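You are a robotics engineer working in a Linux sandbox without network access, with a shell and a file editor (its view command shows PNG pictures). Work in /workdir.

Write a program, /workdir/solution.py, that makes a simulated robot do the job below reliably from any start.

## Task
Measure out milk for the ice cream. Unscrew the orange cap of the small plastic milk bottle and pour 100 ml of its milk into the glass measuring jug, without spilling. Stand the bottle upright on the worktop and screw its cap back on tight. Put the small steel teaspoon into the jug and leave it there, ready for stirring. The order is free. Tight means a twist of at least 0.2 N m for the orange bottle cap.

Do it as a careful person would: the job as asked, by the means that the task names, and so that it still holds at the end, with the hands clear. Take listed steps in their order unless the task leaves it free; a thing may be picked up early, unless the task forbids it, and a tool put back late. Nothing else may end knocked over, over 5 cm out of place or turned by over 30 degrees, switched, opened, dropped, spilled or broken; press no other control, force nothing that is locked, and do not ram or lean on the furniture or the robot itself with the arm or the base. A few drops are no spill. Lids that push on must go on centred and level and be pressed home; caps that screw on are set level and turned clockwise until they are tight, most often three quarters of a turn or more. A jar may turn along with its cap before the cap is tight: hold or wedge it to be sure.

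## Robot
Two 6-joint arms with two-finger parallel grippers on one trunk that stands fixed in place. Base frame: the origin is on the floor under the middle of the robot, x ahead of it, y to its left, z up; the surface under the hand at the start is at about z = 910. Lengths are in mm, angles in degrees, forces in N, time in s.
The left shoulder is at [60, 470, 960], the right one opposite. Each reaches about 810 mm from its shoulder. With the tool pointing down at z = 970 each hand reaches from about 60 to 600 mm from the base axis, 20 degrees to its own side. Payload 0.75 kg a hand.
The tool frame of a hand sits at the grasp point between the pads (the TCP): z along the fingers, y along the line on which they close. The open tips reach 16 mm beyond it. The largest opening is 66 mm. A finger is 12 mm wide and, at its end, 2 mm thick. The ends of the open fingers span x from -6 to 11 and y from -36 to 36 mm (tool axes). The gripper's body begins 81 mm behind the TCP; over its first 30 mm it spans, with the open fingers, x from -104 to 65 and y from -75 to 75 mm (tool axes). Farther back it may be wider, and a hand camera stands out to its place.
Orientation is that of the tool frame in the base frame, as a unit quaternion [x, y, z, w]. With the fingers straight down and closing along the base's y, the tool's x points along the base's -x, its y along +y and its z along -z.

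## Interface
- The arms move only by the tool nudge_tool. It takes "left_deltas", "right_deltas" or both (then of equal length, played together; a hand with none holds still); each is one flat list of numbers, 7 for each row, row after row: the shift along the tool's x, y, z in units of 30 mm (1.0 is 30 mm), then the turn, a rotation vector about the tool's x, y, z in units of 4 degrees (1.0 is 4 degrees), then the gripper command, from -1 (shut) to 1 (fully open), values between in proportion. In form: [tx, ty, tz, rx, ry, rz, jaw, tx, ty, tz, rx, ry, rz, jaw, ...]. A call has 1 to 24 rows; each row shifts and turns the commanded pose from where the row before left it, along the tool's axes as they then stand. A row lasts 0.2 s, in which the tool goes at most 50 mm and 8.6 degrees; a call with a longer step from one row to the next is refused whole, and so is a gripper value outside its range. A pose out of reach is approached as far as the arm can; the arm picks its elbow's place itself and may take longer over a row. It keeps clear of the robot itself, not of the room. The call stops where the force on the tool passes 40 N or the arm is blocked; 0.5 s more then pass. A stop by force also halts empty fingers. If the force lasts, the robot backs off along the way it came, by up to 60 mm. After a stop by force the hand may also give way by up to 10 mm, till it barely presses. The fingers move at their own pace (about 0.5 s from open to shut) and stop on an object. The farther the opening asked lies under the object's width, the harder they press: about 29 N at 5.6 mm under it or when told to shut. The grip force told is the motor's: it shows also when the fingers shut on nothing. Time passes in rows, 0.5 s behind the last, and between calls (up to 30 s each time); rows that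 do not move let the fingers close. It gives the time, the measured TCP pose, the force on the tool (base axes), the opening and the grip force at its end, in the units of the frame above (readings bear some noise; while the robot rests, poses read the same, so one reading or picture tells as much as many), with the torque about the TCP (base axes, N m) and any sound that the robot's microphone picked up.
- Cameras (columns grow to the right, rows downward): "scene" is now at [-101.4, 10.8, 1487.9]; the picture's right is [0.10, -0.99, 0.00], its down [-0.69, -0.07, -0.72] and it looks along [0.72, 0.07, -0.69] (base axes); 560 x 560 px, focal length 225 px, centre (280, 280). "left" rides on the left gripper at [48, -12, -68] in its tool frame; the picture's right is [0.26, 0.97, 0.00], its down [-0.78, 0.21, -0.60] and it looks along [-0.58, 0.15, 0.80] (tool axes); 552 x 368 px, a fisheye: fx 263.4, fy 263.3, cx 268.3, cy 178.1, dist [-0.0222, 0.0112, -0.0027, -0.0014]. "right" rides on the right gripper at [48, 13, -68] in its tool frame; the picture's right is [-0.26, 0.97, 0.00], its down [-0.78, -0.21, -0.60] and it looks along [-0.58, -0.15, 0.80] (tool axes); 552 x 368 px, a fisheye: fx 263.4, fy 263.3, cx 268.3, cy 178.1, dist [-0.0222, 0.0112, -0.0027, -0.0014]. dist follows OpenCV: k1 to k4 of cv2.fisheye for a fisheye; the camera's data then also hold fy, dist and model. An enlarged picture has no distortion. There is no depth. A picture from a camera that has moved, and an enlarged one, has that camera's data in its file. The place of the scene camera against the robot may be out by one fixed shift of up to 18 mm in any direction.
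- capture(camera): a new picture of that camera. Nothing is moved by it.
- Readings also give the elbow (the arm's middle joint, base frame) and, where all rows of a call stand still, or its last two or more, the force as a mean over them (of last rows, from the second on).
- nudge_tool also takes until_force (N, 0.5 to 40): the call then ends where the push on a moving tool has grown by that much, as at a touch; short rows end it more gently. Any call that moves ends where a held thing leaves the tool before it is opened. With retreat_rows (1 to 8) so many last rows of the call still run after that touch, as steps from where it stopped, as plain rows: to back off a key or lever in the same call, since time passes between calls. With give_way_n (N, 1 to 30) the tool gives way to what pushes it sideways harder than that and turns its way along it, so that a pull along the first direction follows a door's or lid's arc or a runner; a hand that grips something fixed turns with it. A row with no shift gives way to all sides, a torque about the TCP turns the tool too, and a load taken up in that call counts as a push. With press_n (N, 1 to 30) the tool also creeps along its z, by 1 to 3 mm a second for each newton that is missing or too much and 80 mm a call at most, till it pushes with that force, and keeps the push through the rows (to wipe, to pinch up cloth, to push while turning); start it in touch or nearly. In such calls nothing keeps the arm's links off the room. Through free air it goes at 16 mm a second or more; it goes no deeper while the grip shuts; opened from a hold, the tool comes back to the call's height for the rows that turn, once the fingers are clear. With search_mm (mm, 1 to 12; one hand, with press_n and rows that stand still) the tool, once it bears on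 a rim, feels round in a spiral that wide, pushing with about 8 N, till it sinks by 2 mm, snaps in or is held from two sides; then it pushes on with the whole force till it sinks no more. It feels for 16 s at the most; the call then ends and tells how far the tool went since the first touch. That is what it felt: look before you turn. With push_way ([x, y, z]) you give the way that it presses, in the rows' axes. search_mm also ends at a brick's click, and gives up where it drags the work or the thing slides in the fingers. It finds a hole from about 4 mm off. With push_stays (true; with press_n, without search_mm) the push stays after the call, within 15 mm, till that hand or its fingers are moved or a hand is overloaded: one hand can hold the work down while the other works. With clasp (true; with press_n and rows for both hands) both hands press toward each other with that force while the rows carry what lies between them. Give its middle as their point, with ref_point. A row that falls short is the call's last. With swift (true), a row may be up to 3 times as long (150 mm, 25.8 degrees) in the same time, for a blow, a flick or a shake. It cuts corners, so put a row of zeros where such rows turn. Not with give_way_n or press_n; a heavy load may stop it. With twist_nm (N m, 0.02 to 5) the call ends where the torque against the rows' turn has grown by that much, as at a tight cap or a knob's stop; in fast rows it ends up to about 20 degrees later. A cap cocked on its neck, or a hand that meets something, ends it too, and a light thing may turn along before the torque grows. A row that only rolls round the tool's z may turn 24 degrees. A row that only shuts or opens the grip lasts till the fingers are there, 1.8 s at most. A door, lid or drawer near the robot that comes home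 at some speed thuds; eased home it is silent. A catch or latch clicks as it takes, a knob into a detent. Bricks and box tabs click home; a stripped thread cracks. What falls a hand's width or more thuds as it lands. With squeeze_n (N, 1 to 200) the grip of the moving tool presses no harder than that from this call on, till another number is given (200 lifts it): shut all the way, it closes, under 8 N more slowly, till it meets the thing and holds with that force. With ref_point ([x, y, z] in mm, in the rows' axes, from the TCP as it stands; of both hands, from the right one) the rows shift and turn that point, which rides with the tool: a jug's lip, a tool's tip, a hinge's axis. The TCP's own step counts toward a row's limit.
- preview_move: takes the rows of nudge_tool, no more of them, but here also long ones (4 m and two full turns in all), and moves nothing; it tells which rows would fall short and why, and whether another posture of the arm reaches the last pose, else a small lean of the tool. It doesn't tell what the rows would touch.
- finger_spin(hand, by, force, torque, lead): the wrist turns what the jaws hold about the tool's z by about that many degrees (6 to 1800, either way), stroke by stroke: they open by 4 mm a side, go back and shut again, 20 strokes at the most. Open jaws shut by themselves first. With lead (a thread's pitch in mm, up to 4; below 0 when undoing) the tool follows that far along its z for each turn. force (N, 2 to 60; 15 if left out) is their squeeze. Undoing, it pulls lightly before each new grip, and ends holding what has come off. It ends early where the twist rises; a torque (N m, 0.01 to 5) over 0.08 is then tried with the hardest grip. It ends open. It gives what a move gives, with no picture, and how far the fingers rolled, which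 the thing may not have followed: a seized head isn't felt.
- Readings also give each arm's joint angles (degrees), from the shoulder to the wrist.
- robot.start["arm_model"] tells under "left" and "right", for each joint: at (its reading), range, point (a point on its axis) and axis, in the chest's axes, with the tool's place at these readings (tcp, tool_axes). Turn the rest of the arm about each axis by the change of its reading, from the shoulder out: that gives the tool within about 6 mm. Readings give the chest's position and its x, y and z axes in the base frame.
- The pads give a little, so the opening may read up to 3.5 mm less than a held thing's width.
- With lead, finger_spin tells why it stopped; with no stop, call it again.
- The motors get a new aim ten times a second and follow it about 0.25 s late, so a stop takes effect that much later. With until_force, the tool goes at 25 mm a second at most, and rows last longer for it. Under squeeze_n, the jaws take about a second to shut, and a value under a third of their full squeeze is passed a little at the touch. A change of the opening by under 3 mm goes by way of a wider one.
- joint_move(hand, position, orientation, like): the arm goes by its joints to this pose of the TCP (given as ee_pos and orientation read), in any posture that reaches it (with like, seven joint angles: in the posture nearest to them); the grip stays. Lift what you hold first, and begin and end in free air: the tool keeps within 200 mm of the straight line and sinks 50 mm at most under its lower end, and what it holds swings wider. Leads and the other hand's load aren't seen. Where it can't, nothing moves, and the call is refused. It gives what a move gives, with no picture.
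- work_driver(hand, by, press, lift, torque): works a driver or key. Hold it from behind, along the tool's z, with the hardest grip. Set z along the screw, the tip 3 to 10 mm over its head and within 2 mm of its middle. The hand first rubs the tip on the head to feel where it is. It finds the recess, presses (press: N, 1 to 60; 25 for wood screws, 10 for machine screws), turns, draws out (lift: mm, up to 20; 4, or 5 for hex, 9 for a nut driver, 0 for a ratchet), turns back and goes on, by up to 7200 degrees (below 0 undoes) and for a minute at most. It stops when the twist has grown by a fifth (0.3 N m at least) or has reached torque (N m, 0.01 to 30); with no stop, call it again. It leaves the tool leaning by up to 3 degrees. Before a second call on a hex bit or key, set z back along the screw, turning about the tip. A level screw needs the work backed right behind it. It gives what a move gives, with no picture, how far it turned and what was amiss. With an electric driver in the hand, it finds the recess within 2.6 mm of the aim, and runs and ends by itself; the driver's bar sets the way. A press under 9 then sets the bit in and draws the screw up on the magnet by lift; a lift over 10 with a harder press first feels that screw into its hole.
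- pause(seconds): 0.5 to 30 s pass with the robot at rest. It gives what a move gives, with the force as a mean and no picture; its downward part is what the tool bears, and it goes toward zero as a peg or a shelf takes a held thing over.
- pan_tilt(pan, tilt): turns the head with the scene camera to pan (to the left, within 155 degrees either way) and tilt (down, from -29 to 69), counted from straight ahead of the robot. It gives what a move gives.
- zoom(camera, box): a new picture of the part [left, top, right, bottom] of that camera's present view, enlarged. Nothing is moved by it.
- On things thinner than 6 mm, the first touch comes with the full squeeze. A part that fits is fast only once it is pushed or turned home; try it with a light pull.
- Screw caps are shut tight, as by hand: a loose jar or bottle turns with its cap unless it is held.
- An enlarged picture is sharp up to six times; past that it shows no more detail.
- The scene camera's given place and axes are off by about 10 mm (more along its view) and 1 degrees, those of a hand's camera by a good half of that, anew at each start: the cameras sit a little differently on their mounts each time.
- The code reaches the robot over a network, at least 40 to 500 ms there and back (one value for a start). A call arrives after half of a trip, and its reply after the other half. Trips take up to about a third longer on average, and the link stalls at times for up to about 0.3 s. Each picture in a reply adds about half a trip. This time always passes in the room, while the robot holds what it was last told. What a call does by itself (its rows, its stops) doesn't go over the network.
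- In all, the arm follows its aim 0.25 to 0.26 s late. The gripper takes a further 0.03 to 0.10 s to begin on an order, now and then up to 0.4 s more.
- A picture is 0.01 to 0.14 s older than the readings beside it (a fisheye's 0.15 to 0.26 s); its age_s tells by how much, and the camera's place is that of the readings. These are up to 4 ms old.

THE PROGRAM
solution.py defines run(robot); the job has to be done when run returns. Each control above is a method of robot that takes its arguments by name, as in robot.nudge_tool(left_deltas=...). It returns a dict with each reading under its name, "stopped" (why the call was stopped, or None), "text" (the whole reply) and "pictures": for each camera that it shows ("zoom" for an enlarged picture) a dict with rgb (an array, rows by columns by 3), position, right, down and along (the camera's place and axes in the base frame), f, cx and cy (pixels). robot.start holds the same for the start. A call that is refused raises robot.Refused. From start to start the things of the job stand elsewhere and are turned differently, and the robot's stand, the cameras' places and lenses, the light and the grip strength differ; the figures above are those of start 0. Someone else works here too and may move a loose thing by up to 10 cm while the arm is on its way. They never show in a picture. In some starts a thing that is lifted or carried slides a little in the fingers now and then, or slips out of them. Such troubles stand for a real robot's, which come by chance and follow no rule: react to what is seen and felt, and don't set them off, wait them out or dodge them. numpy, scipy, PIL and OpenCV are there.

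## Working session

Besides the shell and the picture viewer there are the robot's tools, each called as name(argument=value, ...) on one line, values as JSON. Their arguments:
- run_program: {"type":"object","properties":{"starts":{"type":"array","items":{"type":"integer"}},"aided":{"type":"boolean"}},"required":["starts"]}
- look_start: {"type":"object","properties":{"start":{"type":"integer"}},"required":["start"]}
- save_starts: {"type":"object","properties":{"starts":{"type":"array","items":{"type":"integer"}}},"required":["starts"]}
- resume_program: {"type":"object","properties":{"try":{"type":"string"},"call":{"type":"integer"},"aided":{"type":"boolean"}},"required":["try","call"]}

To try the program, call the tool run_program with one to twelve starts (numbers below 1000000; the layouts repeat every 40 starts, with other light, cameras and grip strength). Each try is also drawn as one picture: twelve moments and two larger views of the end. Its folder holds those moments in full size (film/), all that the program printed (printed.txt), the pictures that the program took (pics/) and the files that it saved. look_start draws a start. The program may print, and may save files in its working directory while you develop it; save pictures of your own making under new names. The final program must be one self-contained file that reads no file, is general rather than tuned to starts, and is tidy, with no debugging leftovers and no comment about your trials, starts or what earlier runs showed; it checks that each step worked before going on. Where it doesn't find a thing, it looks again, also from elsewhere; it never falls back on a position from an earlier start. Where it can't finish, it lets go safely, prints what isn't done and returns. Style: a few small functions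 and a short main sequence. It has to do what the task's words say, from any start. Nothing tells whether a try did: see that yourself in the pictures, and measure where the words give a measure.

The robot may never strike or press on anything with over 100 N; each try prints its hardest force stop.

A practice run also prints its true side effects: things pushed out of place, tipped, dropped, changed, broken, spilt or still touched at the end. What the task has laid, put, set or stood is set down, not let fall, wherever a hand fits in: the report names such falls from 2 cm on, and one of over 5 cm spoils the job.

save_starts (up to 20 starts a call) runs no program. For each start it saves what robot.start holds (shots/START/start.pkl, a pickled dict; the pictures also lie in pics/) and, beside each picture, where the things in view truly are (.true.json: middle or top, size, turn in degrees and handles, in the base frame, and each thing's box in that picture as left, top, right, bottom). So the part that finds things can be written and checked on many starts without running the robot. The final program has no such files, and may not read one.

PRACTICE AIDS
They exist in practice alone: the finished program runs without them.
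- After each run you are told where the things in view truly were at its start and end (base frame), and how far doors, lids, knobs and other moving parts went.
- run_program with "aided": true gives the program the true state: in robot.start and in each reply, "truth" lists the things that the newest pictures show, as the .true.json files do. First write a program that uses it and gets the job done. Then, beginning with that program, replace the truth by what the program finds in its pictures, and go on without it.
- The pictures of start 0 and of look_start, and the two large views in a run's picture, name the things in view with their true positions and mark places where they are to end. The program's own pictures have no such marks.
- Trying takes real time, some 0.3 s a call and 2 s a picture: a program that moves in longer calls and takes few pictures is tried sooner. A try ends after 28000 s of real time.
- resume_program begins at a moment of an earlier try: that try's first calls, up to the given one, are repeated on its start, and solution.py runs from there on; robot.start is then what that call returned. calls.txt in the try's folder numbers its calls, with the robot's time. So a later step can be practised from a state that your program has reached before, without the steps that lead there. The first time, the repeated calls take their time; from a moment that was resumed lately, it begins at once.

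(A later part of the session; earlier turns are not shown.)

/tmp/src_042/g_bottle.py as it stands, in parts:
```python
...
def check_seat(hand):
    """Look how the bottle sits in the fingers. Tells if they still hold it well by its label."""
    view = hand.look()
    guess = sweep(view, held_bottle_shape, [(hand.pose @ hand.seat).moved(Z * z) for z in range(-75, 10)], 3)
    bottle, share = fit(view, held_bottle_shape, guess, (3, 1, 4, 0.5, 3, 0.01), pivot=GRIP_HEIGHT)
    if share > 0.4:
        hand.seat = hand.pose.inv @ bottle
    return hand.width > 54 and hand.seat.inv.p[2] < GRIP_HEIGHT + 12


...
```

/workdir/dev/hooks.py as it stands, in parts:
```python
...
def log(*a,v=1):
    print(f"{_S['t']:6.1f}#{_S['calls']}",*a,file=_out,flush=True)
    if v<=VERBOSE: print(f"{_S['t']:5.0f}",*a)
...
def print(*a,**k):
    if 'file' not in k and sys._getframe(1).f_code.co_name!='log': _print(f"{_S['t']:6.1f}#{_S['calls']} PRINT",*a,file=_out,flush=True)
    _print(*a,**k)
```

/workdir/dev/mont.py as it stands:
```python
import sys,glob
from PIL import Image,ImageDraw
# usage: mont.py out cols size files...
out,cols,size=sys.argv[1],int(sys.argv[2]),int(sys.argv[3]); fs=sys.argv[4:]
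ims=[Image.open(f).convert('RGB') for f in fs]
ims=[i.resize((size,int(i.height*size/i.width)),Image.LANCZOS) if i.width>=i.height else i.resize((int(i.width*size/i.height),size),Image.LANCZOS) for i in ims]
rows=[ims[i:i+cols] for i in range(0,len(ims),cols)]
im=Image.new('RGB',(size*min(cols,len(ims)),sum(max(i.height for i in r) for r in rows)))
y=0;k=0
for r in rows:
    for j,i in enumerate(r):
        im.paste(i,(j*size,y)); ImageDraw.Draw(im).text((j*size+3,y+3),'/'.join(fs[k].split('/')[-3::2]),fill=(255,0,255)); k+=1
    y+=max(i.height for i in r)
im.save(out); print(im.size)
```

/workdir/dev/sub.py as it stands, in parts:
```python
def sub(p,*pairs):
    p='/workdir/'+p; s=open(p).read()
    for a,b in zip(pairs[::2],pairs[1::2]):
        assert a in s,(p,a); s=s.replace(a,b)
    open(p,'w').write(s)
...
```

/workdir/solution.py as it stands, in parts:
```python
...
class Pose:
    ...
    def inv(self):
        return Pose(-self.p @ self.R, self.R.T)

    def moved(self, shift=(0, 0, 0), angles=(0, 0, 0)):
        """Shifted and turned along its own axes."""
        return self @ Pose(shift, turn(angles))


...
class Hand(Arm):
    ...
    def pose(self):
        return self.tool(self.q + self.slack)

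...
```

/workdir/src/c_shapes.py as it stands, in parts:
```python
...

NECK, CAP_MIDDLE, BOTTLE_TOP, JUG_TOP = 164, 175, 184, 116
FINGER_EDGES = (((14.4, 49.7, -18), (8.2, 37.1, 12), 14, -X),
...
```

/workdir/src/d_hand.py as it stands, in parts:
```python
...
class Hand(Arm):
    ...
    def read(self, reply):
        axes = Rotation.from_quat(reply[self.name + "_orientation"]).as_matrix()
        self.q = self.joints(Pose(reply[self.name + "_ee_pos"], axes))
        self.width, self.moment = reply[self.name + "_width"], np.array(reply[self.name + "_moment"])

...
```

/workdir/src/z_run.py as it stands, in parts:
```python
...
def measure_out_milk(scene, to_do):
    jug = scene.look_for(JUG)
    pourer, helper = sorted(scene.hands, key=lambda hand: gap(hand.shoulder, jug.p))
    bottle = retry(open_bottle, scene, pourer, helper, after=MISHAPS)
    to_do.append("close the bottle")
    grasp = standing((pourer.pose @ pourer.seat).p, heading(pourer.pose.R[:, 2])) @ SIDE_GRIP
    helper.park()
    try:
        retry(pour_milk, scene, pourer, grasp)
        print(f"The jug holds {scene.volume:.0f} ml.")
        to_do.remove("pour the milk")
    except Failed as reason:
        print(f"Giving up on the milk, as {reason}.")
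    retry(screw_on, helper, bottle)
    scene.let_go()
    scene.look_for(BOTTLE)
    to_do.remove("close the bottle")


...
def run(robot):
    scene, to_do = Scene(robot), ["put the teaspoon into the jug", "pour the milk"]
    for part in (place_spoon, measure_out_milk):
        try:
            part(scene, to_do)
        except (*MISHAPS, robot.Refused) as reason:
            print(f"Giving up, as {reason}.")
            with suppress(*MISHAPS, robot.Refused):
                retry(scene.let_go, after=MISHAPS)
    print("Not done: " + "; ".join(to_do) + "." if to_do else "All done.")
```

run_program(starts=[181,184,186,187,188,189,191,193,194,196,197,198])

```text
start 181: the program ran to its end; ended at 465 s after 267 calls; force stops 0; side effects: none; picture: runs/056_start181/film.png
truly, at the start (base frame, mm): small milk bottle middle [485.0, -122.0, 1000.0], turned 122.0 degrees; glass measuring jug middle [626.0, 143.0, 968.0], turned -5.0 degrees; quartz worktop top [630.0, -40.0, 910.0], turned -90.0 degrees; teaspoon middle [332.0, 182.0, 917.0], turned 176.0 degrees; steel pot middle [661.0, 466.0, 1000.0], turned -64.0 degrees; orange bottle cap middle [485.0, -122.0, 1085.0], turned 122.0 degrees; top left drawer unit drawer middle [472.0, 622.0, 779.0], slid to 0.0 (shut 0.0, open 475.0)
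truly, at the end (base frame, mm): small milk bottle middle [342.0, -138.0, 1000.0], turned 137.0 degrees; glass measuring jug middle [626.0, 143.0, 968.0], turned -5.0 degrees; quartz worktop top [630.0, -40.0, 910.0], turned -90.0 degrees; teaspoon middle [654.0, 136.0, 957.0], turned 130.0 degrees; orange bottle cap middle [342.0, -138.0, 1085.0], turned -168.0 degrees; steel pot middle [661.0, 466.0, 1000.0], turned -64.0 degrees
truly, parts that move: top left drawer unit drawer slides from 0 (shut) to 475 (open) mm: 0 at the start, 0 to 0 on the way, 0 at the end; left base cupboard door turns from 0 (shut) to 108 (open) degrees: 0 at the start, 0 to 0 on the way, 0 at the end; kitchen scale tare button slides from 0 (shut) to 2 (open) mm: -0 at the start, -0 to -0 on the way, -0 at the end
  391 milk [0, 0, 0, 0, 0, 0, 50, 75, 96, 105, 103] 79.2
The jug holds 103 ml.
Trying again, as the bottle's neck was not seen.
  424 r set_cap_on True [-0.4  1.   4.7]
  443 tight [-0.2  0.3  0.5]
All done.

start 184: the program ran to its end; ended at 460 s after 249 calls; force stops 0; side effects: none; picture: runs/056_start184/film.png
truly, at the start (base frame, mm): small milk bottle middle [620.0, -242.0, 1000.0], turned 85.0 degrees; glass measuring jug middle [501.0, 93.0, 968.0], turned 86.0 degrees; quartz worktop top [630.0, -40.0, 910.0], turned -90.0 degrees; teaspoon middle [354.0, 188.0, 917.0], turned -110.0 degrees; steel pot middle [661.0, 466.0, 1000.0], turned -64.0 degrees; orange bottle cap middle [620.0, -242.0, 1085.0], turned 85.0 degrees; top left drawer unit drawer middle [472.0, 622.0, 779.0], slid to 0.0 (shut 0.0, open 475.0)
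truly, at the end (base frame, mm): small milk bottle middle [367.0, -133.0, 1000.0], turned 112.0 degrees; glass measuring jug middle [501.0, 93.0, 968.0], turned 86.0 degrees; quartz worktop top [630.0, -40.0, 910.0], turned -90.0 degrees; teaspoon middle [504.0, 111.0, 958.0], turned 119.0 degrees; orange bottle cap middle [367.0, -133.0, 1085.0], turned 162.0 degrees; steel pot middle [661.0, 466.0, 1000.0], turned -64.0 degrees; top left drawer unit drawer middle [472.0, 622.0, 779.0], slid to 0.0 (shut 0.0, open 475.0)
truly, parts that move: top left drawer unit drawer slides from 0 (shut) to 475 (open) mm: 0 at the start, 0 to 0 on the way, 0 at the end; left base cupboard door turns from 0 (shut) to 108 (open) degrees: 0 at the start, 0 to 0 on the way, 0 at the end; kitchen scale tare button slides from 0 (shut) to 2 (open) mm: -0 at the start, -0 to -0 on the way, -0 at the end
  395 milk [0, 0, 0, 0, 0, 0, 52, 78, 88, 93, 103, 102] 79.6
The jug holds 102 ml.
  418 r set_cap_on True [-0.2 -1.2  3.6]
  438 tight [0.1 0.  0.5]
All done.

start 186: the program ran to its end; ended at 549 s after 300 calls; force stops 0; side effects: none; picture: runs/056_start186/film.png
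truly, at the start (base frame, mm): small milk bottle middle [414.0, -201.0, 1000.0], turned -76.0 degrees; glass measuring jug middle [580.0, -64.0, 968.0], turned 11.0 degrees; quartz worktop top [630.0, -40.0, 910.0], turned -90.0 degrees; teaspoon middle [377.0, 169.0, 917.0], turned -104.0 degrees; orange bottle cap middle [414.0, -201.0, 1085.0], turned -76.0 degrees; steel pot middle [661.0, 466.0, 1000.0], turned -64.0 degrees; black pot trivet middle [620.0, 550.0, 919.0], turned -90.0 degrees; top left drawer unit drawer middle [472.0, 622.0, 779.0], slid to 0.0 (shut 0.0, open 475.0); kitchen scale tare button middle [524.0, 780.0, 929.0], slid to -0.0 (shut 0.0, open 2.0)
truly, at the end (base frame, mm): small milk bottle middle [349.0, 133.0, 1000.0], turned -37.0 degrees; glass measuring jug middle [580.0, -64.0, 968.0], turned 12.0 degrees; quartz worktop top [630.0, -40.0, 910.0], turned -90.0 degrees; teaspoon middle [609.0, -55.0, 957.0], turned -121.0 degrees; orange bottle cap middle [349.0, 133.0, 1085.0], turned 18.0 degrees; steel pot middle [661.0, 466.0, 1000.0], turned -64.0 degrees; top left drawer unit drawer middle [472.0, 622.0, 779.0], slid to 0.0 (shut 0.0, open 475.0)
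truly, parts that move: top left drawer unit drawer slides from 0 (shut) to 475 (open) mm: 0 at the start, 0 to 0 on the way, 0 at the end; kitchen scale tare button slides from 0 (shut) to 2 (open) mm: -0 at the start, -0 to -0 on the way, -0 at the end; left base cupboard door turns from 0 (shut) to 108 (open) degrees: 0 at the start, 0 to 0 on the way, 0 at the end
  486 milk [0, 0, 0, 0, 0, 0, 47, 75, 83, 95, 96, 97, 98] 80.1
The jug holds 98 ml.
  504 l set_cap_on True [-0.5 -2.4  4.7]
  522 tight [0.5 0.4 0.5]
All done.

start 187: the program ran to its end; ended at 438 s after 241 calls; force stops 0; side effects: none; picture: runs/056_start187/film.png
truly, at the start (base frame, mm): small milk bottle middle [653.0, -325.0, 1000.0], turned 140.0 degrees; glass measuring jug middle [645.0, -82.0, 968.0], turned 92.0 degrees; quartz worktop top [630.0, -240.0, 910.0], turned -90.0 degrees; teaspoon middle [339.0, -199.0, 917.0], turned -65.0 degrees; kitchen scale tare button middle [524.0, 580.0, 929.0], slid to -0.0 (shut 0.0, open 2.0); orange bottle cap middle [653.0, -325.0, 1085.0], turned 140.0 degrees; steel pot middle [661.0, 266.0, 1000.0], turned -64.0 degrees; short wooden spoon middle [610.0, 512.0, 918.0], turned 0.0 degrees; black pot trivet middle [620.0, 350.0, 919.0], turned -90.0 degrees; top left drawer unit drawer middle [472.0, 422.0, 779.0], slid to 0.0 (shut 0.0, open 475.0); kitchen scale middle [610.0, 635.0, 919.0], turned -90.0 degrees
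truly, at the end (base frame, mm): small milk bottle middle [354.0, 122.0, 1000.0], turned -171.0 degrees; glass measuring jug middle [645.0, -82.0, 968.0], turned 92.0 degrees; quartz worktop top [630.0, -240.0, 910.0], turned -90.0 degrees; orange bottle cap middle [354.0, 122.0, 1085.0], turned -121.0 degrees; steel pot middle [661.0, 266.0, 1000.0], turned -64.0 degrees; short wooden spoon middle [610.0, 512.0, 918.0], turned 0.0 degrees; black pot trivet middle [620.0, 350.0, 919.0], turned -90.0 degrees; top left drawer unit drawer middle [472.0, 422.0, 779.0], slid to 0.0 (shut 0.0, open 475.0); kitchen scale middle [610.0, 635.0, 919.0], turned -90.0 degrees
truly, parts that move: kitchen scale tare button slides from 0 (shut) to 2 (open) mm: -0 at the start, -0 to -0 on the way, -0 at the end; top left drawer unit drawer slides from 0 (shut) to 475 (open) mm: 0 at the start, 0 to 0 on the way, 0 at the end; left base cupboard door turns from 0 (shut) to 108 (open) degrees: 0 at the start, 0 to 0 on the way, 0 at the end
  369 milk [0, 0, 0, 0, 0, 15, 51, 84, 97, 96] 78.7
The jug holds 96 ml.
  394 l set_cap_on True [ 2.6 -0.1  3.8]
  413 tight [ 0.3  0.3 -0. ]
All done.

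start 188: the program ran to its end; ended at 435 s after 256 calls; force stops 0; side effects: none; picture: runs/056_start188/film.png
truly, at the start (base frame, mm): small milk bottle middle [600.0, -181.0, 1000.0], turned 178.0 degrees; glass measuring jug middle [607.0, 9.0, 968.0], turned -93.0 degrees; quartz worktop top [630.0, -140.0, 910.0], turned -90.0 degrees; teaspoon middle [367.0, -157.0, 917.0], turned -14.0 degrees; steel pot middle [661.0, 366.0, 1000.0], turned -64.0 degrees; top left drawer unit drawer middle [472.0, 522.0, 779.0], slid to 0.0 (shut 0.0, open 475.0); orange bottle cap middle [600.0, -181.0, 1085.0], turned 178.0 degrees; short wooden spoon middle [610.0, 612.0, 918.0], turned 0.0 degrees
truly, at the end (base frame, mm): small milk bottle middle [373.0, 111.0, 1000.0], turned -136.0 degrees; glass measuring jug middle [607.0, 8.0, 968.0], turned -93.0 degrees; quartz worktop top [630.0, -140.0, 910.0], turned -90.0 degrees; teaspoon middle [611.0, -12.0, 958.0], turned -127.0 degrees; orange bottle cap middle [373.0, 111.0, 1085.0], turned -91.0 degrees; steel pot middle [661.0, 366.0, 1000.0], turned -64.0 degrees; black pot trivet middle [620.0, 450.0, 919.0], turned -90.0 degrees; top left drawer unit drawer middle [472.0, 522.0, 779.0], slid to 0.0 (shut 0.0, open 475.0); short wooden spoon middle [610.0, 612.0, 918.0], turned 0.0 degrees
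truly, parts that move: top left drawer unit drawer slides from 0 (shut) to 475 (open) mm: 0 at the start, 0 to 0 on the way, 0 at the end; kitchen scale tare button slides from 0 (shut) to 2 (open) mm: -0 at the start, -0 to -0 on the way, -0 at the end
  360 milk [0, 0, 0, 0, 0, 15, 58, 87, 95, 98, 98] 78.4
The jug holds 98 ml.
  392 l set_cap_on True [ 3.5 -4.6  4.7]
  411 tight [0.3 0.3 0.5]
All done.

start 189: the program ran to its end; ended at 523 s after 292 calls; force stops 2, the hardest at 40 N; side effects: none; picture: runs/056_start189/film.png
truly, at the start (base frame, mm): small milk bottle middle [533.0, -95.0, 1000.0], turned -76.0 degrees; glass measuring jug middle [572.0, 207.0, 968.0], turned -49.0 degrees; quartz worktop top [630.0, 160.0, 910.0], turned -90.0 degrees; teaspoon middle [339.0, 243.0, 917.0], turned -139.0 degrees; top right drawer unit drawer middle [472.0, -506.0, 779.0], slid to 0.0 (shut 0.0, open 475.0); orange bottle cap middle [533.0, -95.0, 1085.0], turned -76.0 degrees
truly, at the end (base frame, mm): small milk bottle middle [370.0, -138.0, 1000.0], turned -75.0 degrees; glass measuring jug middle [572.0, 207.0, 968.0], turned -49.0 degrees; quartz worktop top [630.0, 160.0, 910.0], turned -90.0 degrees; teaspoon middle [594.0, 189.0, 957.0], turned 175.0 degrees; orange bottle cap middle [370.0, -138.0, 1085.0], turned -16.0 degrees; top right drawer unit drawer middle [472.0, -506.0, 779.0], slid to 0.0 (shut 0.0, open 475.0)
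truly, parts that move: top right drawer unit drawer slides from 0 (shut) to 475 (open) mm: 0 at the start, 0 to 0 on the way, 0 at the end; left base cupboard door turns from 0 (shut) to 108 (open) degrees: 0 at the start, 0 to 0 on the way, 0 at the end
Trying again, as the hand did not see the teaspoon.
  139 STOPPED stopped in row 2 (right hand): the force on the tool passed its limit at 40 N (the readings are from after the
  140 STOPPED stopped in row 4 (right hand): the force on the tool passed its limit at 40 N (the readings are from after the
Trying again, as the bottle slid in the fingers.
Trying again, as the bottle slid in the fingers.
  456 milk [0, 0, 0, 0, 0, 15, 45, 75, 90, 104, 103] 79.7
The jug holds 103 ml.
  481 r set_cap_on True [-0.7  0.9  3.1]
  500 tight [-0.1  0.2  0.4]
All done.

start 191: the program ran to its end; ended at 512 s after 279 calls; force stops 0; side effects: none; picture: runs/056_start191/film.png
truly, at the start (base frame, mm): small milk bottle middle [507.0, -126.0, 1000.0], turned 176.0 degrees; glass measuring jug middle [569.0, 70.0, 968.0], turned -132.0 degrees; quartz worktop top [630.0, 60.0, 910.0], turned -90.0 degrees; teaspoon middle [413.0, 266.0, 917.0], turned 8.0 degrees; orange bottle cap middle [507.0, -126.0, 1085.0], turned 176.0 degrees; steel pot middle [661.0, 566.0, 1000.0], turned -64.0 degrees; top right drawer unit drawer middle [472.0, -606.0, 779.0], slid to 0.0 (shut 0.0, open 475.0)
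truly, at the end (base frame, mm): small milk bottle middle [355.0, -133.0, 1000.0], turned -174.0 degrees; glass measuring jug middle [569.0, 70.0, 968.0], turned -132.0 degrees; quartz worktop top [630.0, 60.0, 910.0], turned -90.0 degrees; teaspoon middle [558.0, 48.0, 957.0], turned 119.0 degrees; orange bottle cap middle [355.0, -133.0, 1085.0], turned -110.0 degrees; steel pot middle [661.0, 566.0, 1000.0], turned -64.0 degrees; black pot trivet middle [620.0, 650.0, 919.0], turned -90.0 degrees; top right drawer unit drawer middle [472.0, -606.0, 779.0], slid to 0.0 (shut 0.0, open 475.0)
truly, parts that move: top right drawer unit drawer slides from 0 (shut) to 475 (open) mm: 0 at the start, 0 to 0 on the way, 0 at the end; left base cupboard door turns from 0 (shut) to 108 (open) degrees: 0 at the start, 0 to 0 on the way, 0 at the end
   50 STOPPED stopped in row 1 (left hand): the held thing left the tool; the commanded pose is now the measured one
Trying again, as the teaspoon was not in the fingers.
  443 milk [0, 0, 0, 0, 0, 24, 60, 81, 96, 98, 96] 78.5
The jug holds 96 ml.
  469 r set_cap_on True [0.1 0.9 3.4]
  490 tight [-0.3  0.3  0.4]
All done.

start 193: the program ran to its end; ended at 488 s after 246 calls; force stops 0; side effects: none; picture: runs/056_start193/film.png
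truly, at the start (base frame, mm): small milk bottle middle [592.0, -264.0, 1000.0], turned -154.0 degrees; glass measuring jug middle [611.0, 29.0, 968.0], turned 100.0 degrees; quartz worktop top [630.0, -90.0, 910.0], turned -90.0 degrees; teaspoon middle [336.0, -18.0, 917.0], turned -115.0 degrees; orange bottle cap middle [592.0, -264.0, 1085.0], turned -154.0 degrees; steel pot middle [661.0, 416.0, 1000.0], turned -64.0 degrees; top left drawer unit drawer middle [472.0, 572.0, 779.0], slid to 0.0 (shut 0.0, open 475.0)
truly, at the end (base frame, mm): small milk bottle middle [335.0, -141.0, 1000.0], turned -126.0 degrees; glass measuring jug middle [611.0, 29.0, 968.0], turned 100.0 degrees; quartz worktop top [630.0, -90.0, 910.0], turned -90.0 degrees; teaspoon middle [610.0, 48.0, 957.0], turned 125.0 degrees; orange bottle cap middle [335.0, -141.0, 1085.0], turned -94.0 degrees; steel pot middle [661.0, 416.0, 1000.0], turned -64.0 degrees; top left drawer unit drawer middle [472.0, 572.0, 779.0], slid to 0.0 (shut 0.0, open 475.0)
truly, parts that move: top left drawer unit drawer slides from 0 (shut) to 475 (open) mm: 0 at the start, 0 to 0 on the way, 0 at the end; left base cupboard door turns from 0 (shut) to 108 (open) degrees: 0 at the start, 0 to 0 on the way, 0 at the end; kitchen scale tare button slides from 0 (shut) to 2 (open) mm: -0 at the start, -0 to -0 on the way, -0 at the end
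  412 milk [0, 0, 0, 0, 0, 21, 54, 81, 97, 95] 78.7
The jug holds 95 ml.
  443 r set_cap_on True [-0.3  0.8  2.6]
  463 tight [0.1 0.  0.5]
All done.

start 194: the program ran to its end; ended at 443 s after 253 calls; force stops 0; side effects: none; picture: runs/056_start194/film.png
truly, at the start (base frame, mm): small milk bottle middle [447.0, -234.0, 1000.0], turned -129.0 degrees; glass measuring jug middle [579.0, -25.0, 968.0], turned 147.0 degrees; quartz worktop top [630.0, 10.0, 910.0], turned -90.0 degrees; teaspoon middle [488.0, 238.0, 917.0], turned -163.0 degrees; orange bottle cap middle [447.0, -234.0, 1085.0], turned -129.0 degrees; steel pot middle [661.0, 516.0, 1000.0], turned -64.0 degrees
truly, at the end (base frame, mm): small milk bottle middle [343.0, 121.0, 1000.0], turned -96.0 degrees; glass measuring jug middle [579.0, -25.0, 968.0], turned 146.0 degrees; quartz worktop top [630.0, 10.0, 910.0], turned -90.0 degrees; teaspoon middle [562.0, -17.0, 958.0], turned 113.0 degrees; orange bottle cap middle [343.0, 121.0, 1085.0], turned -47.0 degrees; steel pot middle [661.0, 516.0, 1000.0], turned -64.0 degrees; black pot trivet middle [620.0, 600.0, 919.0], turned -90.0 degrees
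  376 milk [0, 0, 0, 0, 15, 29, 62, 90, 92, 92, 105, 105] 78.4
The jug holds 105 ml.
  399 l set_cap_on True [ 1.4 -1.7  4. ]
  418 tight [0.3 0.1 0.5]
All done.

start 196: the program ran to its end; ended at 491 s after 262 calls; force stops 0; side effects: none; picture: runs/056_start196/film.png
truly, at the start (base frame, mm): small milk bottle middle [503.0, -107.0, 1000.0], turned -14.0 degrees; glass measuring jug middle [564.0, 50.0, 968.0], turned 12.0 degrees; quartz worktop top [630.0, -40.0, 910.0], turned -90.0 degrees; teaspoon middle [309.0, 18.0, 917.0], turned -128.0 degrees; steel pot middle [661.0, 466.0, 1000.0], turned -64.0 degrees; orange bottle cap middle [503.0, -107.0, 1085.0], turned -14.0 degrees; top left drawer unit drawer middle [472.0, 622.0, 779.0], slid to 0.0 (shut 0.0, open 475.0)
truly, at the end (base frame, mm): small milk bottle middle [372.0, -119.0, 1000.0], turned -8.0 degrees; glass measuring jug middle [563.0, 50.0, 968.0], turned 12.0 degrees; quartz worktop top [630.0, -40.0, 910.0], turned -90.0 degrees; teaspoon middle [590.0, 50.0, 957.0], turned 124.0 degrees; orange bottle cap middle [372.0, -119.0, 1085.0], turned 41.0 degrees; steel pot middle [661.0, 466.0, 1000.0], turned -64.0 degrees
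truly, parts that move: top left drawer unit drawer slides from 0 (shut) to 475 (open) mm: 0 at the start, 0 to 0 on the way, 0 at the end; left base cupboard door turns from 0 (shut) to 108 (open) degrees: 0 at the start, 0 to 0 on the way, 0 at the end
Trying again, as the bottle slid in the fingers.
  422 milk [0, 0, 0, 0, 0, 0, 51, 80, 87, 100, 99] 79.4
The jug holds 99 ml.
  449 r set_cap_on True [-0.7  2.4  4. ]
  468 tight [ 0.3 -0.5  0.5]
All done.

start 197: the program ran to its end; ended at 467 s after 247 calls; force stops 0; side effects: none; picture: runs/056_start197/film.png
truly, at the start (base frame, mm): small milk bottle middle [599.0, -287.0, 1000.0], turned -12.0 degrees; glass measuring jug middle [610.0, 79.0, 968.0], turned -6.0 degrees; quartz worktop top [630.0, -40.0, 910.0], turned -90.0 degrees; teaspoon middle [362.0, -40.0, 917.0], turned -147.0 degrees; orange bottle cap middle [599.0, -287.0, 1085.0], turned -12.0 degrees; steel pot middle [661.0, 466.0, 1000.0], turned -64.0 degrees; black pot trivet middle [620.0, 550.0, 919.0], turned -90.0 degrees; top left drawer unit drawer middle [472.0, 622.0, 779.0], slid to 0.0 (shut 0.0, open 475.0)
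truly, at the end (base frame, mm): small milk bottle middle [365.0, -129.0, 1000.0], turned 23.0 degrees; glass measuring jug middle [609.0, 80.0, 968.0], turned -7.0 degrees; quartz worktop top [630.0, -40.0, 910.0], turned -90.0 degrees; teaspoon middle [641.0, 75.0, 957.0], turned 122.0 degrees; orange bottle cap middle [365.0, -129.0, 1085.0], turned 73.0 degrees; steel pot middle [661.0, 466.0, 1000.0], turned -64.0 degrees; black pot trivet middle [620.0, 550.0, 919.0], turned -90.0 degrees
truly, parts that move: top left drawer unit drawer slides from 0 (shut) to 475 (open) mm: 0 at the start, 0 to 0 on the way, 0 at the end; kitchen scale tare button slides from 0 (shut) to 2 (open) mm: -0 at the start, -0 to -0 on the way, -0 at the end
  399 milk [0, 0, 0, 0, 0, 0, 43, 76, 97, 97] 79.5
The jug holds 97 ml.
  425 r set_cap_on True [-1.  -0.2  3.2]
  444 tight [-0.3  0.2  0.2]
All done.

start 198: the program ran to its end; ended at 410 s after 239 calls; force stops 0; side effects: none; picture: runs/056_start198/film.png
truly, at the start (base frame, mm): small milk bottle middle [581.0, -225.0, 1000.0], turned -161.0 degrees; glass measuring jug middle [577.0, 50.0, 968.0], turned -149.0 degrees; quartz worktop top [630.0, -40.0, 910.0], turned -90.0 degrees; teaspoon middle [359.0, 172.0, 917.0], turned -12.0 degrees; orange bottle cap middle [581.0, -225.0, 1085.0], turned -161.0 degrees; steel pot middle [661.0, 466.0, 1000.0], turned -64.0 degrees; top left drawer unit drawer middle [472.0, 622.0, 779.0], slid to 0.0 (shut 0.0, open 475.0)
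truly, at the end (base frame, mm): small milk bottle middle [360.0, -130.0, 1000.0], turned -143.0 degrees; glass measuring jug middle [577.0, 50.0, 968.0], turned -149.0 degrees; quartz worktop top [630.0, -40.0, 910.0], turned -90.0 degrees; teaspoon middle [558.0, 32.0, 958.0], turned 114.0 degrees; orange bottle cap middle [360.0, -130.0, 1085.0], turned -91.0 degrees; steel pot middle [661.0, 466.0, 1000.0], turned -64.0 degrees; black pot trivet middle [620.0, 550.0, 919.0], turned -90.0 degrees; top left drawer unit drawer middle [472.0, 622.0, 779.0], slid to 0.0 (shut 0.0, open 475.0)
truly, parts that move: top left drawer unit drawer slides from 0 (shut) to 475 (open) mm: 0 at the start, 0 to 0 on the way, 0 at the end; left base cupboard door turns from 0 (shut) to 108 (open) degrees: 0 at the start, 0 to 0 on the way, 0 at the end; kitchen scale tare button slides from 0 (shut) to 2 (open) mm: -0 at the start, -0 to -0 on the way, -0 at the end
  352 milk [0, 0, 0, 0, 0, 19, 53, 86, 97, 97] 78.5
The jug holds 97 ml.
  371 r set_cap_on True [0.5 1.3 3.8]
  389 tight [-0.3  0.4  0.2]
All done.
```

```bash
cd /workdir/runs && python3 - <<'E'
import glob,re
for r in sorted(glob.glob('05[156]_start*')):
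    L=open(r+'/log.txt').read().split('\n'); i=[k for k,l in enumerate(L) if 'twist stopped' in l]
    if not i: continue
    q=lambda l:int(re.search(r'q=\[(.*?)\]',l).group(1).split()[5])
    a=[l for l in L[:i[-1]-1] if ' p=[' in l]; end=float(re.search(r'(-?\d+\.0) \[',L[i[-1]]).group(1))
    s=[k for k,l in enumerate(L) if 'set_cap_on True' in l][-1]; b=[l for l in L[:s] if ' p=[' in l][-1]
    print(r[9:],int(abs(end-q(b))),end=' | ')
E
echo; awk '$1+0>128 && $1+0<175' 056_start189/log.txt | grep -v -E "TEXT|slack|fit " | cut -c1-165; grep -B3 "neck was not" 056_start181/log.txt | cut -c1-150
```

```text
140 276 | 142 272 | 143 270 | 150 273 | 161 270 | 167 272 | 171 273 | 160 270 | 162 273 | 163 272 | 166 272 | 170 272 | 172 271 | 174 271 | 176 273 | 177 271 | 178 273 | 179 271 | 181 272 | 184 271 | 186 272 | 187 273 | 188 271 | 189 274 | 191 267 | 193 272 | 194 271 | 196 271 | 197 271 | 198 272 | 
 130.6#87 r p=[ 548.5 -109.  1002.7] dp=[ 0.6 -3.   1.7] dR=[ 0.3  0.2 -0.1] q=[  46   24   98 -117   35  131] F=[-0.7, 0.8, -13.9] M=[-0.01, -0.37, -0.23] w=58.8
 130.6#88 r seat True 58.8 (array([ 3.9,  0.1, 67.1]), array([-0.5,  0.8,  0.1])) 
 134.0#89 r p=[ 548.6 -109.  1115.6] dp=[ 0.8 -3.  -0.4] dR=[ 0.1  0.1 -0.3] q=[ 46  15  88 -89  30  97] F=[2.1, 1.4, -11.9] M=[-0.05, -0.11, -0.06] w=44.4
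 134.0#90 r seat False 44.4 (array([ 3.9,  0.1, 67.1]), array([-0.5,  0.8,  0.1])) 
 137.4#91 r p=[ 550.7 -108.9 1054.9] dp=[ 2.1 -3.  47.7] dR=[ 2.7 -4.5 -0.5] q=[  46   20   96 -116   35  128] F=[1.4, 0.1, 26.1] M=[0.22, 0.46, 0.27] w=44.4
 138.6#92 STOPPED stopped in row 2 (right hand): the force on the tool passed its limit at 40 N (the readings are from after the
 138.6#92 r p=[ 551.7 -110.8 1047.9] dp=[0. 0. 0.] dR=[0. 0. 0.] q=[  46   21   97 -118   36  131] F=[-4.1, -3.2, -2.3] M=[0.3, -0.33, -0.28] w=43.8
 140.4#93 STOPPED stopped in row 4 (right hand): the force on the tool passed its limit at 40 N (the readings are from after the
 140.4#93 r p=[ 551.2 -110.2 1040.4] dp=[0. 0. 0.] dR=[0. 0. 0.] q=[  46   22   98 -120   37  133] F=[1.2, 0.6, -3.1] M=[-0.12, -0.02, -0.03] w=41.4
 141.3#94 r touch True [ 2.6 -4.5 63.3]
 142.7#95 r grip 1 66.1
 146.0#96 r p=[ 550.6 -109.8  970.8] dp=[-2.6 -1.3 -7.2] dR=[ 0.5  1.2 -0.3] q=[  46   27   99 -121   36  137] F=[-2.2, -1.4, 5.2] M=[0.06, -0.15, -0.33] w=66.1
 147.1#97 r p=[ 553.3 -108.3  989.1] dp=[ 0.1  0.1 11.1] dR=[ 1.  -0.4  0.3] q=[  46   26   99 -122   36  137] F=[-2.3, 1.9, -8.5] M=[0.11, -0.19, -0.36] w=66.1
 148.5#98 r grip -1 57.2
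 148.5#99 r seat True 57.2 (array([ 8.6,  0.8, 78.7]), array([ 1. ,  2.5, -0.2])) 
 148.5#99 PRINT Trying again, as the bottle slid in the fingers.
 151.2#100 r p=[ 556.1 -108.1 1012.2] dp=[ 1.9 -0.  -3.9] dR=[ 0.3  0.6 -0.3] q=[  46   24   97 -117   34  131] F=[4.3, 7.0, -11.7] M=[0.07, -0.22, -0.35] w=57.2
 151.2#101 r seat False 57.2 (array([10.5, -0.1, 82.1]), array([ 0.9, -0.4, -0.2])) 
 153.4#102 r p=[ 554.4 -107.8  991.3] dp=[ -0.3   0.1 -12.9] dR=[-1.   1.   0.3] q=[  46   25   98 -119   34  133] F=[-0.4, 0.0, 4.9] M=[0.05, 0.4, 0.27] w=57.2
 154.3#103 r p=[ 554.5 -108.2  991.2] dp=[-0.1 -0.2 -8. ] dR=[-0.4  0.6  0.2] q=[  46   26   98 -120   35  135] F=[2.0, 3.9, 3.8] M=[0.07, 0.39, 0.27] w=57.2
 155.1#104 r p=[ 554.9 -108.   991.1] dp=[ 0.2 -0.  -3.1] dR=[-0.2  0.2  0.2] q=[  46   26   98 -121   35  136] F=[0.7, 2.1, 4.9] M=[0.06, 0.41, 0.27] w=57.2
 156.0#105 r p=[ 554.8 -108.3  991. ] dp=[ 0.2 -0.3  1.8] dR=[ 0.  -0.3  0.2] q=[  46   26   98 -122   36  137] F=[0.0, 2.6, 7.5] M=[0.02, 0.48, 0.22] w=57.2
 156.8#106 r p=[ 555.4 -107.9  990.9] dp=[0.8 0.1 6.7] dR=[ 0.1 -0.8  0.2] q=[  46   26   98 -123   36  138] F=[-2.5, -0.2, 10.3] M=[-0.09, 0.58, 0.19] w=57.2
 157.7#107 r touch True [ 0.9 -0.1 -1.2]
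 159.1#108 r grip 1 65.9
 160.6#109 r p=[ 547.4 -110.6  978.7] dp=[ 0.9 -0.1  0.7] dR=[-0.  -0.1  0. ] q=[  46   26  100 -123   37  138] F=[12.8, 11.2, -5.9] M=[0.0, 0.4, 0.33] w=65.9
 161.5#110 r p=[ 546.5 -111.2  978.6] dp=[-0.  -0.7  0.6] dR=[ 0.2 -0.  -0.1] q=[  46   26  101 -123   37  139] F=[13.3, 12.3, -4.9] M=[0.0, 0.42, 0.23] w=65.9
 162.9#111 r grip -1 60.7
 162.9#112 r seat True 60.7 (array([ 0.8,  0.2, 69.7]), array([ 0.2,  0.5, -0. ])) 
 162.9#112 PRINT Trying again, as the bottle slid in the fingers.
 165.5#113 r p=[ 545.9 -112.2 1003.3] dp=[-0.2 -0.6 -0.4] dR=[ 0.1  0.2 -0.1] q=[  46   23  100 -118   35  133] F=[0.7, 1.3, -13.9] M=[-0.04, -0.36, -0.24] w=60.7
 165.5#114 r seat True 60.7 (array([ 0.7,  0.2, 69.6]), array([ 0.1,  0.5, -0. ])) 
 168.9#115 r p=[ 547.7 -113.5 1118. ] dp=[ 1.6 -1.9 -0.7] dR=[ 0.  -0.1 -0.7] q=[ 46  15  89 -89  30  99] F=[1.9, 1.6, -12.1] M=[-0.08, -0.17, -0.28] w=60.3
 168.9#116 r seat True 60.3 (array([ 0.7,  0.3, 69.6]), array([ 0. ,  0.4, -0. ])) 
 172.5#117 r p=[ 379.  -152.2 1121.4] dp=[-1.4 -1.8  1.7] dR=[ 0.3 -0.3 -0.2] q=[ 61 -13 122 -95  37 108] F=[9.2, 13.0, -2.7] M=[-0.01, 0.03, 0.47] w=60.4
 172.5#118 r seat True 60.4 (array([ 1.2,  0.2, 72. ]), array([ 0.3,  2. , -0. ])) 
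 406.7#237 fit held_cap_shape 1.0 [ 346.  -134.5  928.4] r[  0.2   0.1 -40.1] d [-0.   0.2  0.2]
 406.7#237 r capseat 38.5 [-1.7 -0.1  5.3] 
 406.7#238 fit half_neck_shape 0.27 [ 344.1 -132.1  911.9] r[ -0.    0.  -39.8] d [ 0.1 -0.4  1.4]
 406.7#238 PRINT Trying again, as the bottle's neck was not seen.
```

```bash
cd /workdir/runs && for r in 05[156]_start*; do echo -n "${r#*start}:"; grep -E "fit (half_)?neck_shape" $r/log.txt | awk '{printf "%s ", $4}' | sed 's/0\././g'; echo -n "| "; done; cd 056_start181; python3 ../../dev/mont.py /tmp/a.png 3 420 $(ls f*neck_shape.jpg | head -3)
```

```text
140:.73 .76 | 142:.74 .7 .94 | 143:.7 .97 .91 | 146:| 150:.77 .86 | 161:.76 .94 .88 .94 .93 .91 | 167:.77 .95 .89 .96 .94 .94 | 171:.88 .62 .73 | 160:.77 .88 .81 .95 .69 .95 .83 | 162:.7 .78 .93 | 163:.7 .78 .89 | 166:.72 .84 .84 | 170:.77 .97 .96 .94 .99 .96 .99 | 172:.7 .89 .96 .97 | 174:.77 1.0 .98 1.0 | 176:.78 .91 .9 .97 | 177:.76 .85 .92 | 178:.75 .91 .95 | 179:.75 .95 .96 .91 | 181:| 181:.79 .27 .56 .41 .76 | 184:.66 .86 .92 | 186:.69 .91 | 187:.76 .94 .89 .94 | 188:.63 .99 .96 .93 .86 .92 | 189:.77 .95 .95 | 191:.75 .85 .93 | 193:.74 .89 .84 .96 | 194:.9 .91 .95 .92 | 196:.81 .86 .97 | 197:.7 .54 .89 | 198:.76 .83 | (1260, 420)
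```

View /tmp/a.png

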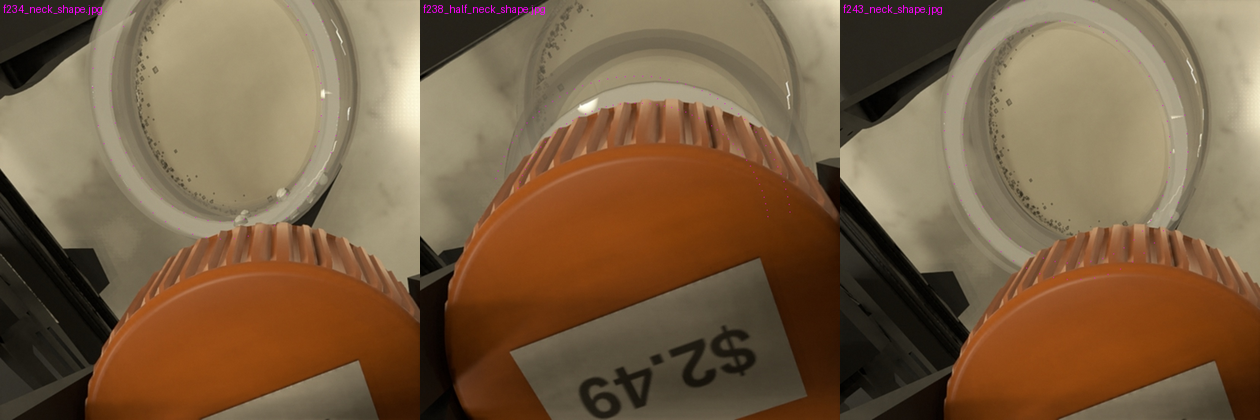

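```bash
cd /workdir && python3 - <<'E'
exec(open('dev/sub.py').read())
sub('src/g_bottle.py','''    if share > 0.4:
        hand.seat = hand.pose.inv @ bottle
    return''','''    if hand.width <= 54:
        hand.seat = hand.seat.moved(Z * (hand.seat.inv.p[2] - WAIST))
    elif share > 0.4:
        hand.seat = hand.pose.inv @ bottle
    return''','''Tells if they still hold it well by its label."""''','''Tells if they still hold it by its label, not by its narrow waist."""''')
sub('src/c_shapes.py','NECK, CAP_MIDDLE, BOTTLE_TOP, JUG_TOP = 164, 175, 184, 116','WAIST, NECK, CAP_MIDDLE, BOTTLE_TOP, JUG_TOP = 140, 164, 175, 184, 116')
sub('src/z_run.py','''    to_do.append("close the bottle")
''','','to_do.remove("close the bottle")','to_do.remove("screw the cap back on")','''"pour the milk"]''','''"pour the milk", "screw the cap back on"]''')
E
dev/b.sh && timeout 400 python3 dev/dry.py - "[0]"; awk 'length>120' solution.py; dev/b.sh 0
```

```text
The jug holds 96 ml.
All done.
0 134 350 {'arms': '13@screw_on'} 
```

run_program(starts=[189,199,201,204])

```text
start 189: the program ran to its end; ended at 498 s after 296 calls; force stops 0; side effects: none; picture: runs/057_start189/film.png
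truly, at the start (base frame, mm): small milk bottle middle [533.0, -95.0, 1000.0], turned -76.0 degrees; glass measuring jug middle [572.0, 207.0, 968.0], turned -49.0 degrees; quartz worktop top [630.0, 160.0, 910.0], turned -90.0 degrees; teaspoon middle [339.0, 243.0, 917.0], turned -139.0 degrees; top right drawer unit drawer middle [472.0, -506.0, 779.0], slid to 0.0 (shut 0.0, open 475.0); orange bottle cap middle [533.0, -95.0, 1085.0], turned -76.0 degrees
truly, at the end (base frame, mm): small milk bottle middle [375.0, -138.0, 1000.0], turned -78.0 degrees; glass measuring jug middle [572.0, 207.0, 968.0], turned -49.0 degrees; quartz worktop top [630.0, 160.0, 910.0], turned -90.0 degrees; teaspoon middle [594.0, 190.0, 957.0], turned 174.0 degrees; orange bottle cap middle [375.0, -138.0, 1085.0], turned -16.0 degrees; top right drawer unit drawer middle [472.0, -506.0, 779.0], slid to 0.0 (shut 0.0, open 475.0)
truly, parts that move: top right drawer unit drawer slides from 0 (shut) to 475 (open) mm: 0 at the start, 0 to 0 on the way, 0 at the end; left base cupboard door turns from 0 (shut) to 108 (open) degrees: 0 at the start, 0 to 0 on the way, 0 at the end
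Trying again, as the bottle slid in the fingers.
Trying again, as the bottle slid in the fingers.
Trying again, as the bottle slid in the fingers.
  424 milk [0, 0, 0, 0, 0, 16, 51, 78, 98, 99] 79.0
The jug holds 99 ml.
  457 r set_cap_on True [1.2 2.3 5.4]
  476 tight [-0.1  0.2  0.6]
All done.

start 199: the program ran to its end; ended at 480 s after 249 calls; force stops 0; side effects: none; picture: runs/057_start199/film.png
truly, at the start (base frame, mm): small milk bottle middle [597.0, -42.0, 1000.0], turned -43.0 degrees; glass measuring jug middle [566.0, 149.0, 968.0], turned -89.0 degrees; teaspoon middle [424.0, 124.0, 917.0], turned 101.0 degrees; steel pot middle [661.0, 566.0, 1000.0], turned -64.0 degrees; top right drawer unit drawer middle [472.0, -606.0, 779.0], slid to 0.0 (shut 0.0, open 475.0)
truly, at the end (base frame, mm): small milk bottle middle [355.0, -121.0, 1000.0], turned -44.0 degrees; glass measuring jug middle [565.0, 149.0, 968.0], turned -90.0 degrees; quartz worktop top [630.0, 60.0, 910.0], turned -90.0 degrees; teaspoon middle [566.0, 119.0, 958.0], turned 127.0 degrees; orange bottle cap middle [355.0, -121.0, 1085.0], turned 15.0 degrees; steel pot middle [661.0, 566.0, 1000.0], turned -64.0 degrees; top right drawer unit drawer middle [472.0, -606.0, 779.0], slid to 0.0 (shut 0.0, open 475.0); black pot trivet middle [620.0, 650.0, 919.0], turned -90.0 degrees
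truly, parts that move: top right drawer unit drawer slides from 0 (shut) to 475 (open) mm: 0 at the start, 0 to 0 on the way, 0 at the end
  410 milk [0, 0, 0, 0, 0, 20, 64, 88, 96, 100, 100] 78.0
The jug holds 100 ml.
  438 r set_cap_on True [0.1 0.8 5.8]
  457 tight [0.  0.1 0.4]
All done.

start 201: the program ran to its end; ended at 448 s after 266 calls; force stops 0; side effects: none; picture: runs/057_start201/film.png
truly, at the start (base frame, mm): small milk bottle middle [538.0, -357.0, 1000.0], turned 29.0 degrees; glass measuring jug middle [589.0, -43.0, 968.0], turned -93.0 degrees; quartz worktop top [630.0, -90.0, 910.0], turned -90.0 degrees; teaspoon middle [406.0, 71.0, 917.0], turned 154.0 degrees; orange bottle cap middle [538.0, -357.0, 1085.0], turned 29.0 degrees; steel pot middle [661.0, 416.0, 1000.0], turned -64.0 degrees; top left drawer unit drawer middle [472.0, 572.0, 779.0], slid to 0.0 (shut 0.0, open 475.0); short wooden spoon middle [610.0, 662.0, 918.0], turned 0.0 degrees
truly, at the end (base frame, mm): small milk bottle middle [360.0, 127.0, 1000.0], turned 68.0 degrees; glass measuring jug middle [586.0, -42.0, 968.0], turned -94.0 degrees; quartz worktop top [630.0, -90.0, 910.0], turned -90.0 degrees; orange bottle cap middle [360.0, 127.0, 1085.0], turned 116.0 degrees; steel pot middle [661.0, 416.0, 1000.0], turned -64.0 degrees; black pot trivet middle [620.0, 500.0, 919.0], turned -90.0 degrees; top left drawer unit drawer middle [472.0, 572.0, 779.0], slid to 0.0 (shut 0.0, open 475.0)
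truly, parts that move: top left drawer unit drawer slides from 0 (shut) to 475 (open) mm: 0 at the start, 0 to 0 on the way, 0 at the end; left base cupboard door turns from 0 (shut) to 108 (open) degrees: 0 at the start, 0 to 0 on the way, 0 at the end; kitchen scale tare button slides from 0 (shut) to 2 (open) mm: -0 at the start, -0 to -0 on the way, -0 at the end
  363 milk [0, 0, 0, 0, 0, 20, 64, 89, 98, 98] 77.9
The jug holds 98 ml.
  383 l set_cap_on False [ 2.3 -0.7 14.9]
  389 l set_cap_on False [ 1.4 -0.3 15.1]
  404 l set_cap_on True [ 1.4 -1.2  3.7]
  423 tight [0.3 0.3 0.4]
All done.

start 204: the program ran to its end; ended at 448 s after 249 calls; force stops 0; side effects: none; picture: runs/057_start204/film.png
truly, at the start (base frame, mm): small milk bottle middle [535.0, -99.0, 1000.0], turned 155.0 degrees; glass measuring jug middle [576.0, 231.0, 968.0], turned -77.0 degrees; quartz worktop top [630.0, 160.0, 910.0], turned -90.0 degrees; teaspoon middle [392.0, 191.0, 917.0], turned -177.0 degrees; top right drawer unit drawer middle [472.0, -506.0, 779.0], slid to 0.0 (shut 0.0, open 475.0); orange bottle cap middle [535.0, -99.0, 1085.0], turned 155.0 degrees
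truly, at the end (base frame, mm): small milk bottle middle [339.0, -141.0, 1000.0], turned 160.0 degrees; glass measuring jug middle [576.0, 231.0, 968.0], turned -76.0 degrees; teaspoon middle [585.0, 203.0, 957.0], turned 127.0 degrees; orange bottle cap middle [339.0, -141.0, 1085.0], turned -149.0 degrees; top right drawer unit drawer middle [472.0, -506.0, 779.0], slid to 0.0 (shut 0.0, open 475.0)
truly, parts that move: top right drawer unit drawer slides from 0 (shut) to 475 (open) mm: 0 at the start, 0 to 0 on the way, 0 at the end
  378 milk [0, 0, 0, 0, 0, 25, 62, 89, 100, 99] 78.0
The jug holds 99 ml.
  406 r set_cap_on True [0.4 2.  4.5]
  426 tight [-0.5  0.3  0.2]
All done.
```

```bash
cd /workdir/runs; grep -E "seat (True|False)|PRINT|touch|grip" 057_start189/log.txt | cut -c1-110 | sed -n '3,40p'; grep -h "slid in" 05*/log.txt 042*/log.txt | wc -l
```

```text
  63.2#45 l grip 0 33.1
 102.5#76 r grip -1 58.6
 102.5#77 r seat True 58.6 (array([ 3.1,  0.1, 67.5]), array([-0.7,  0.6,  0.1])) 
 105.5#79 r seat False 59.2 (array([ 3.2,  0.3, 97.3]), array([-0.2, -0.7,  0.1])) 
 112.0#85 r touch True [ 1.8 -1.1 -0.5]
 113.3#86 r grip 1 65.9
 117.5#89 r grip -1 59.0
 117.5#90 r seat True 59.0 (array([ 2.7,  0.1, 65.9]), array([ 0.1,  1. , -0. ])) 
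 117.5#90 PRINT Trying again, as the bottle slid in the fingers.
 120.1#92 r seat True 59.0 (array([ 2.7,  0.1, 65.8]), array([ 0. ,  1.1, -0. ])) 
 123.4#94 r seat True 58.6 (array([ 5. , -0. , 71.8]), array([-0.1, -0.5, -0. ])) 
 126.9#96 r seat True 58.6 (array([ 5. , -0. , 71.8]), array([-0.1, -0.5, -0. ])) 
 134.6#102 r touch True [1.3 1.1 2. ]
 135.8#103 r grip 1 65.9
 177.2#130 l grip -1 58.6
 177.2#131 l seat True 58.6 (array([ 4.2, -0.2, 67.8]), array([ 0.3,  0.2, -0. ])) 
 198.7#146 r grip -1 38.6
 228.1#158 l seat False 58.9 (array([ 4.8, -0.1, 99.5]), array([-0.1, -0.2, -0. ])) 
 234.5#164 l touch True [-1.3 -0.2 -0.5]
 235.9#165 l grip 1 65.9
 240.3#168 l grip -1 60.0
 240.3#169 l seat True 60.0 (array([ 2. ,  0.1, 66.8]), array([ 0.1,  0.4, -0. ])) 
 240.3#169 PRINT Trying again, as the bottle slid in the fingers.
 243.6#171 l seat False 59.4 (array([ 2. , -0.1, 89.9]), array([-0. , -0.2, -0. ])) 
 250.0#177 l touch True [-1.6  0.1 -0.5]
 251.5#178 l grip 1 65.8
 255.4#181 l grip -1 59.1
 255.4#182 l seat True 59.1 (array([ 2.7, -0. , 69.9]), array([ 0.2, -0.2, -0. ])) 
 255.4#182 PRINT Trying again, as the bottle slid in the fingers.
 258.0#184 l seat True 59.1 (array([ 2.7,  0. , 69.9]), array([ 0.1, -0.3, -0. ])) 
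 261.4#186 l seat True 59.1 (array([ 2.6, -0.1, 69.9]), array([ 0.2, -0.4, -0. ])) 
 279.3#194 l seat True 59.1 (array([ 2.1, -0.2, 69.3]), array([-0.2, -0.2, -0. ])) 
 294.1#200 l seat True 59.1 (array([ 2.3, -0.1, 69.5]), array([-0.2, -0.2, -0. ])) 
 308.9#206 l seat True 59.1 (array([ 2.4, -0.1, 69.5]), array([-0.2, -0.1, -0. ])) 
 323.6#212 l seat True 59.1 (array([ 2.3, -0.1, 69.4]), array([-0.2,  0. , -0. ])) 
 338.2#218 l seat True 59.1 (array([ 2.4, -0.2, 69.4]), array([-0.1,  0.1, -0. ])) 
 352.7#224 l seat True 59.1 (array([ 2.4, -0.1, 69.4]), array([-0.2,  0.1, -0. ])) 
 367.4#230 l seat True 59.0 (array([ 2.4, -0.1, 69.4]), array([-0.2,  0.2, -0. ])) 
8
```

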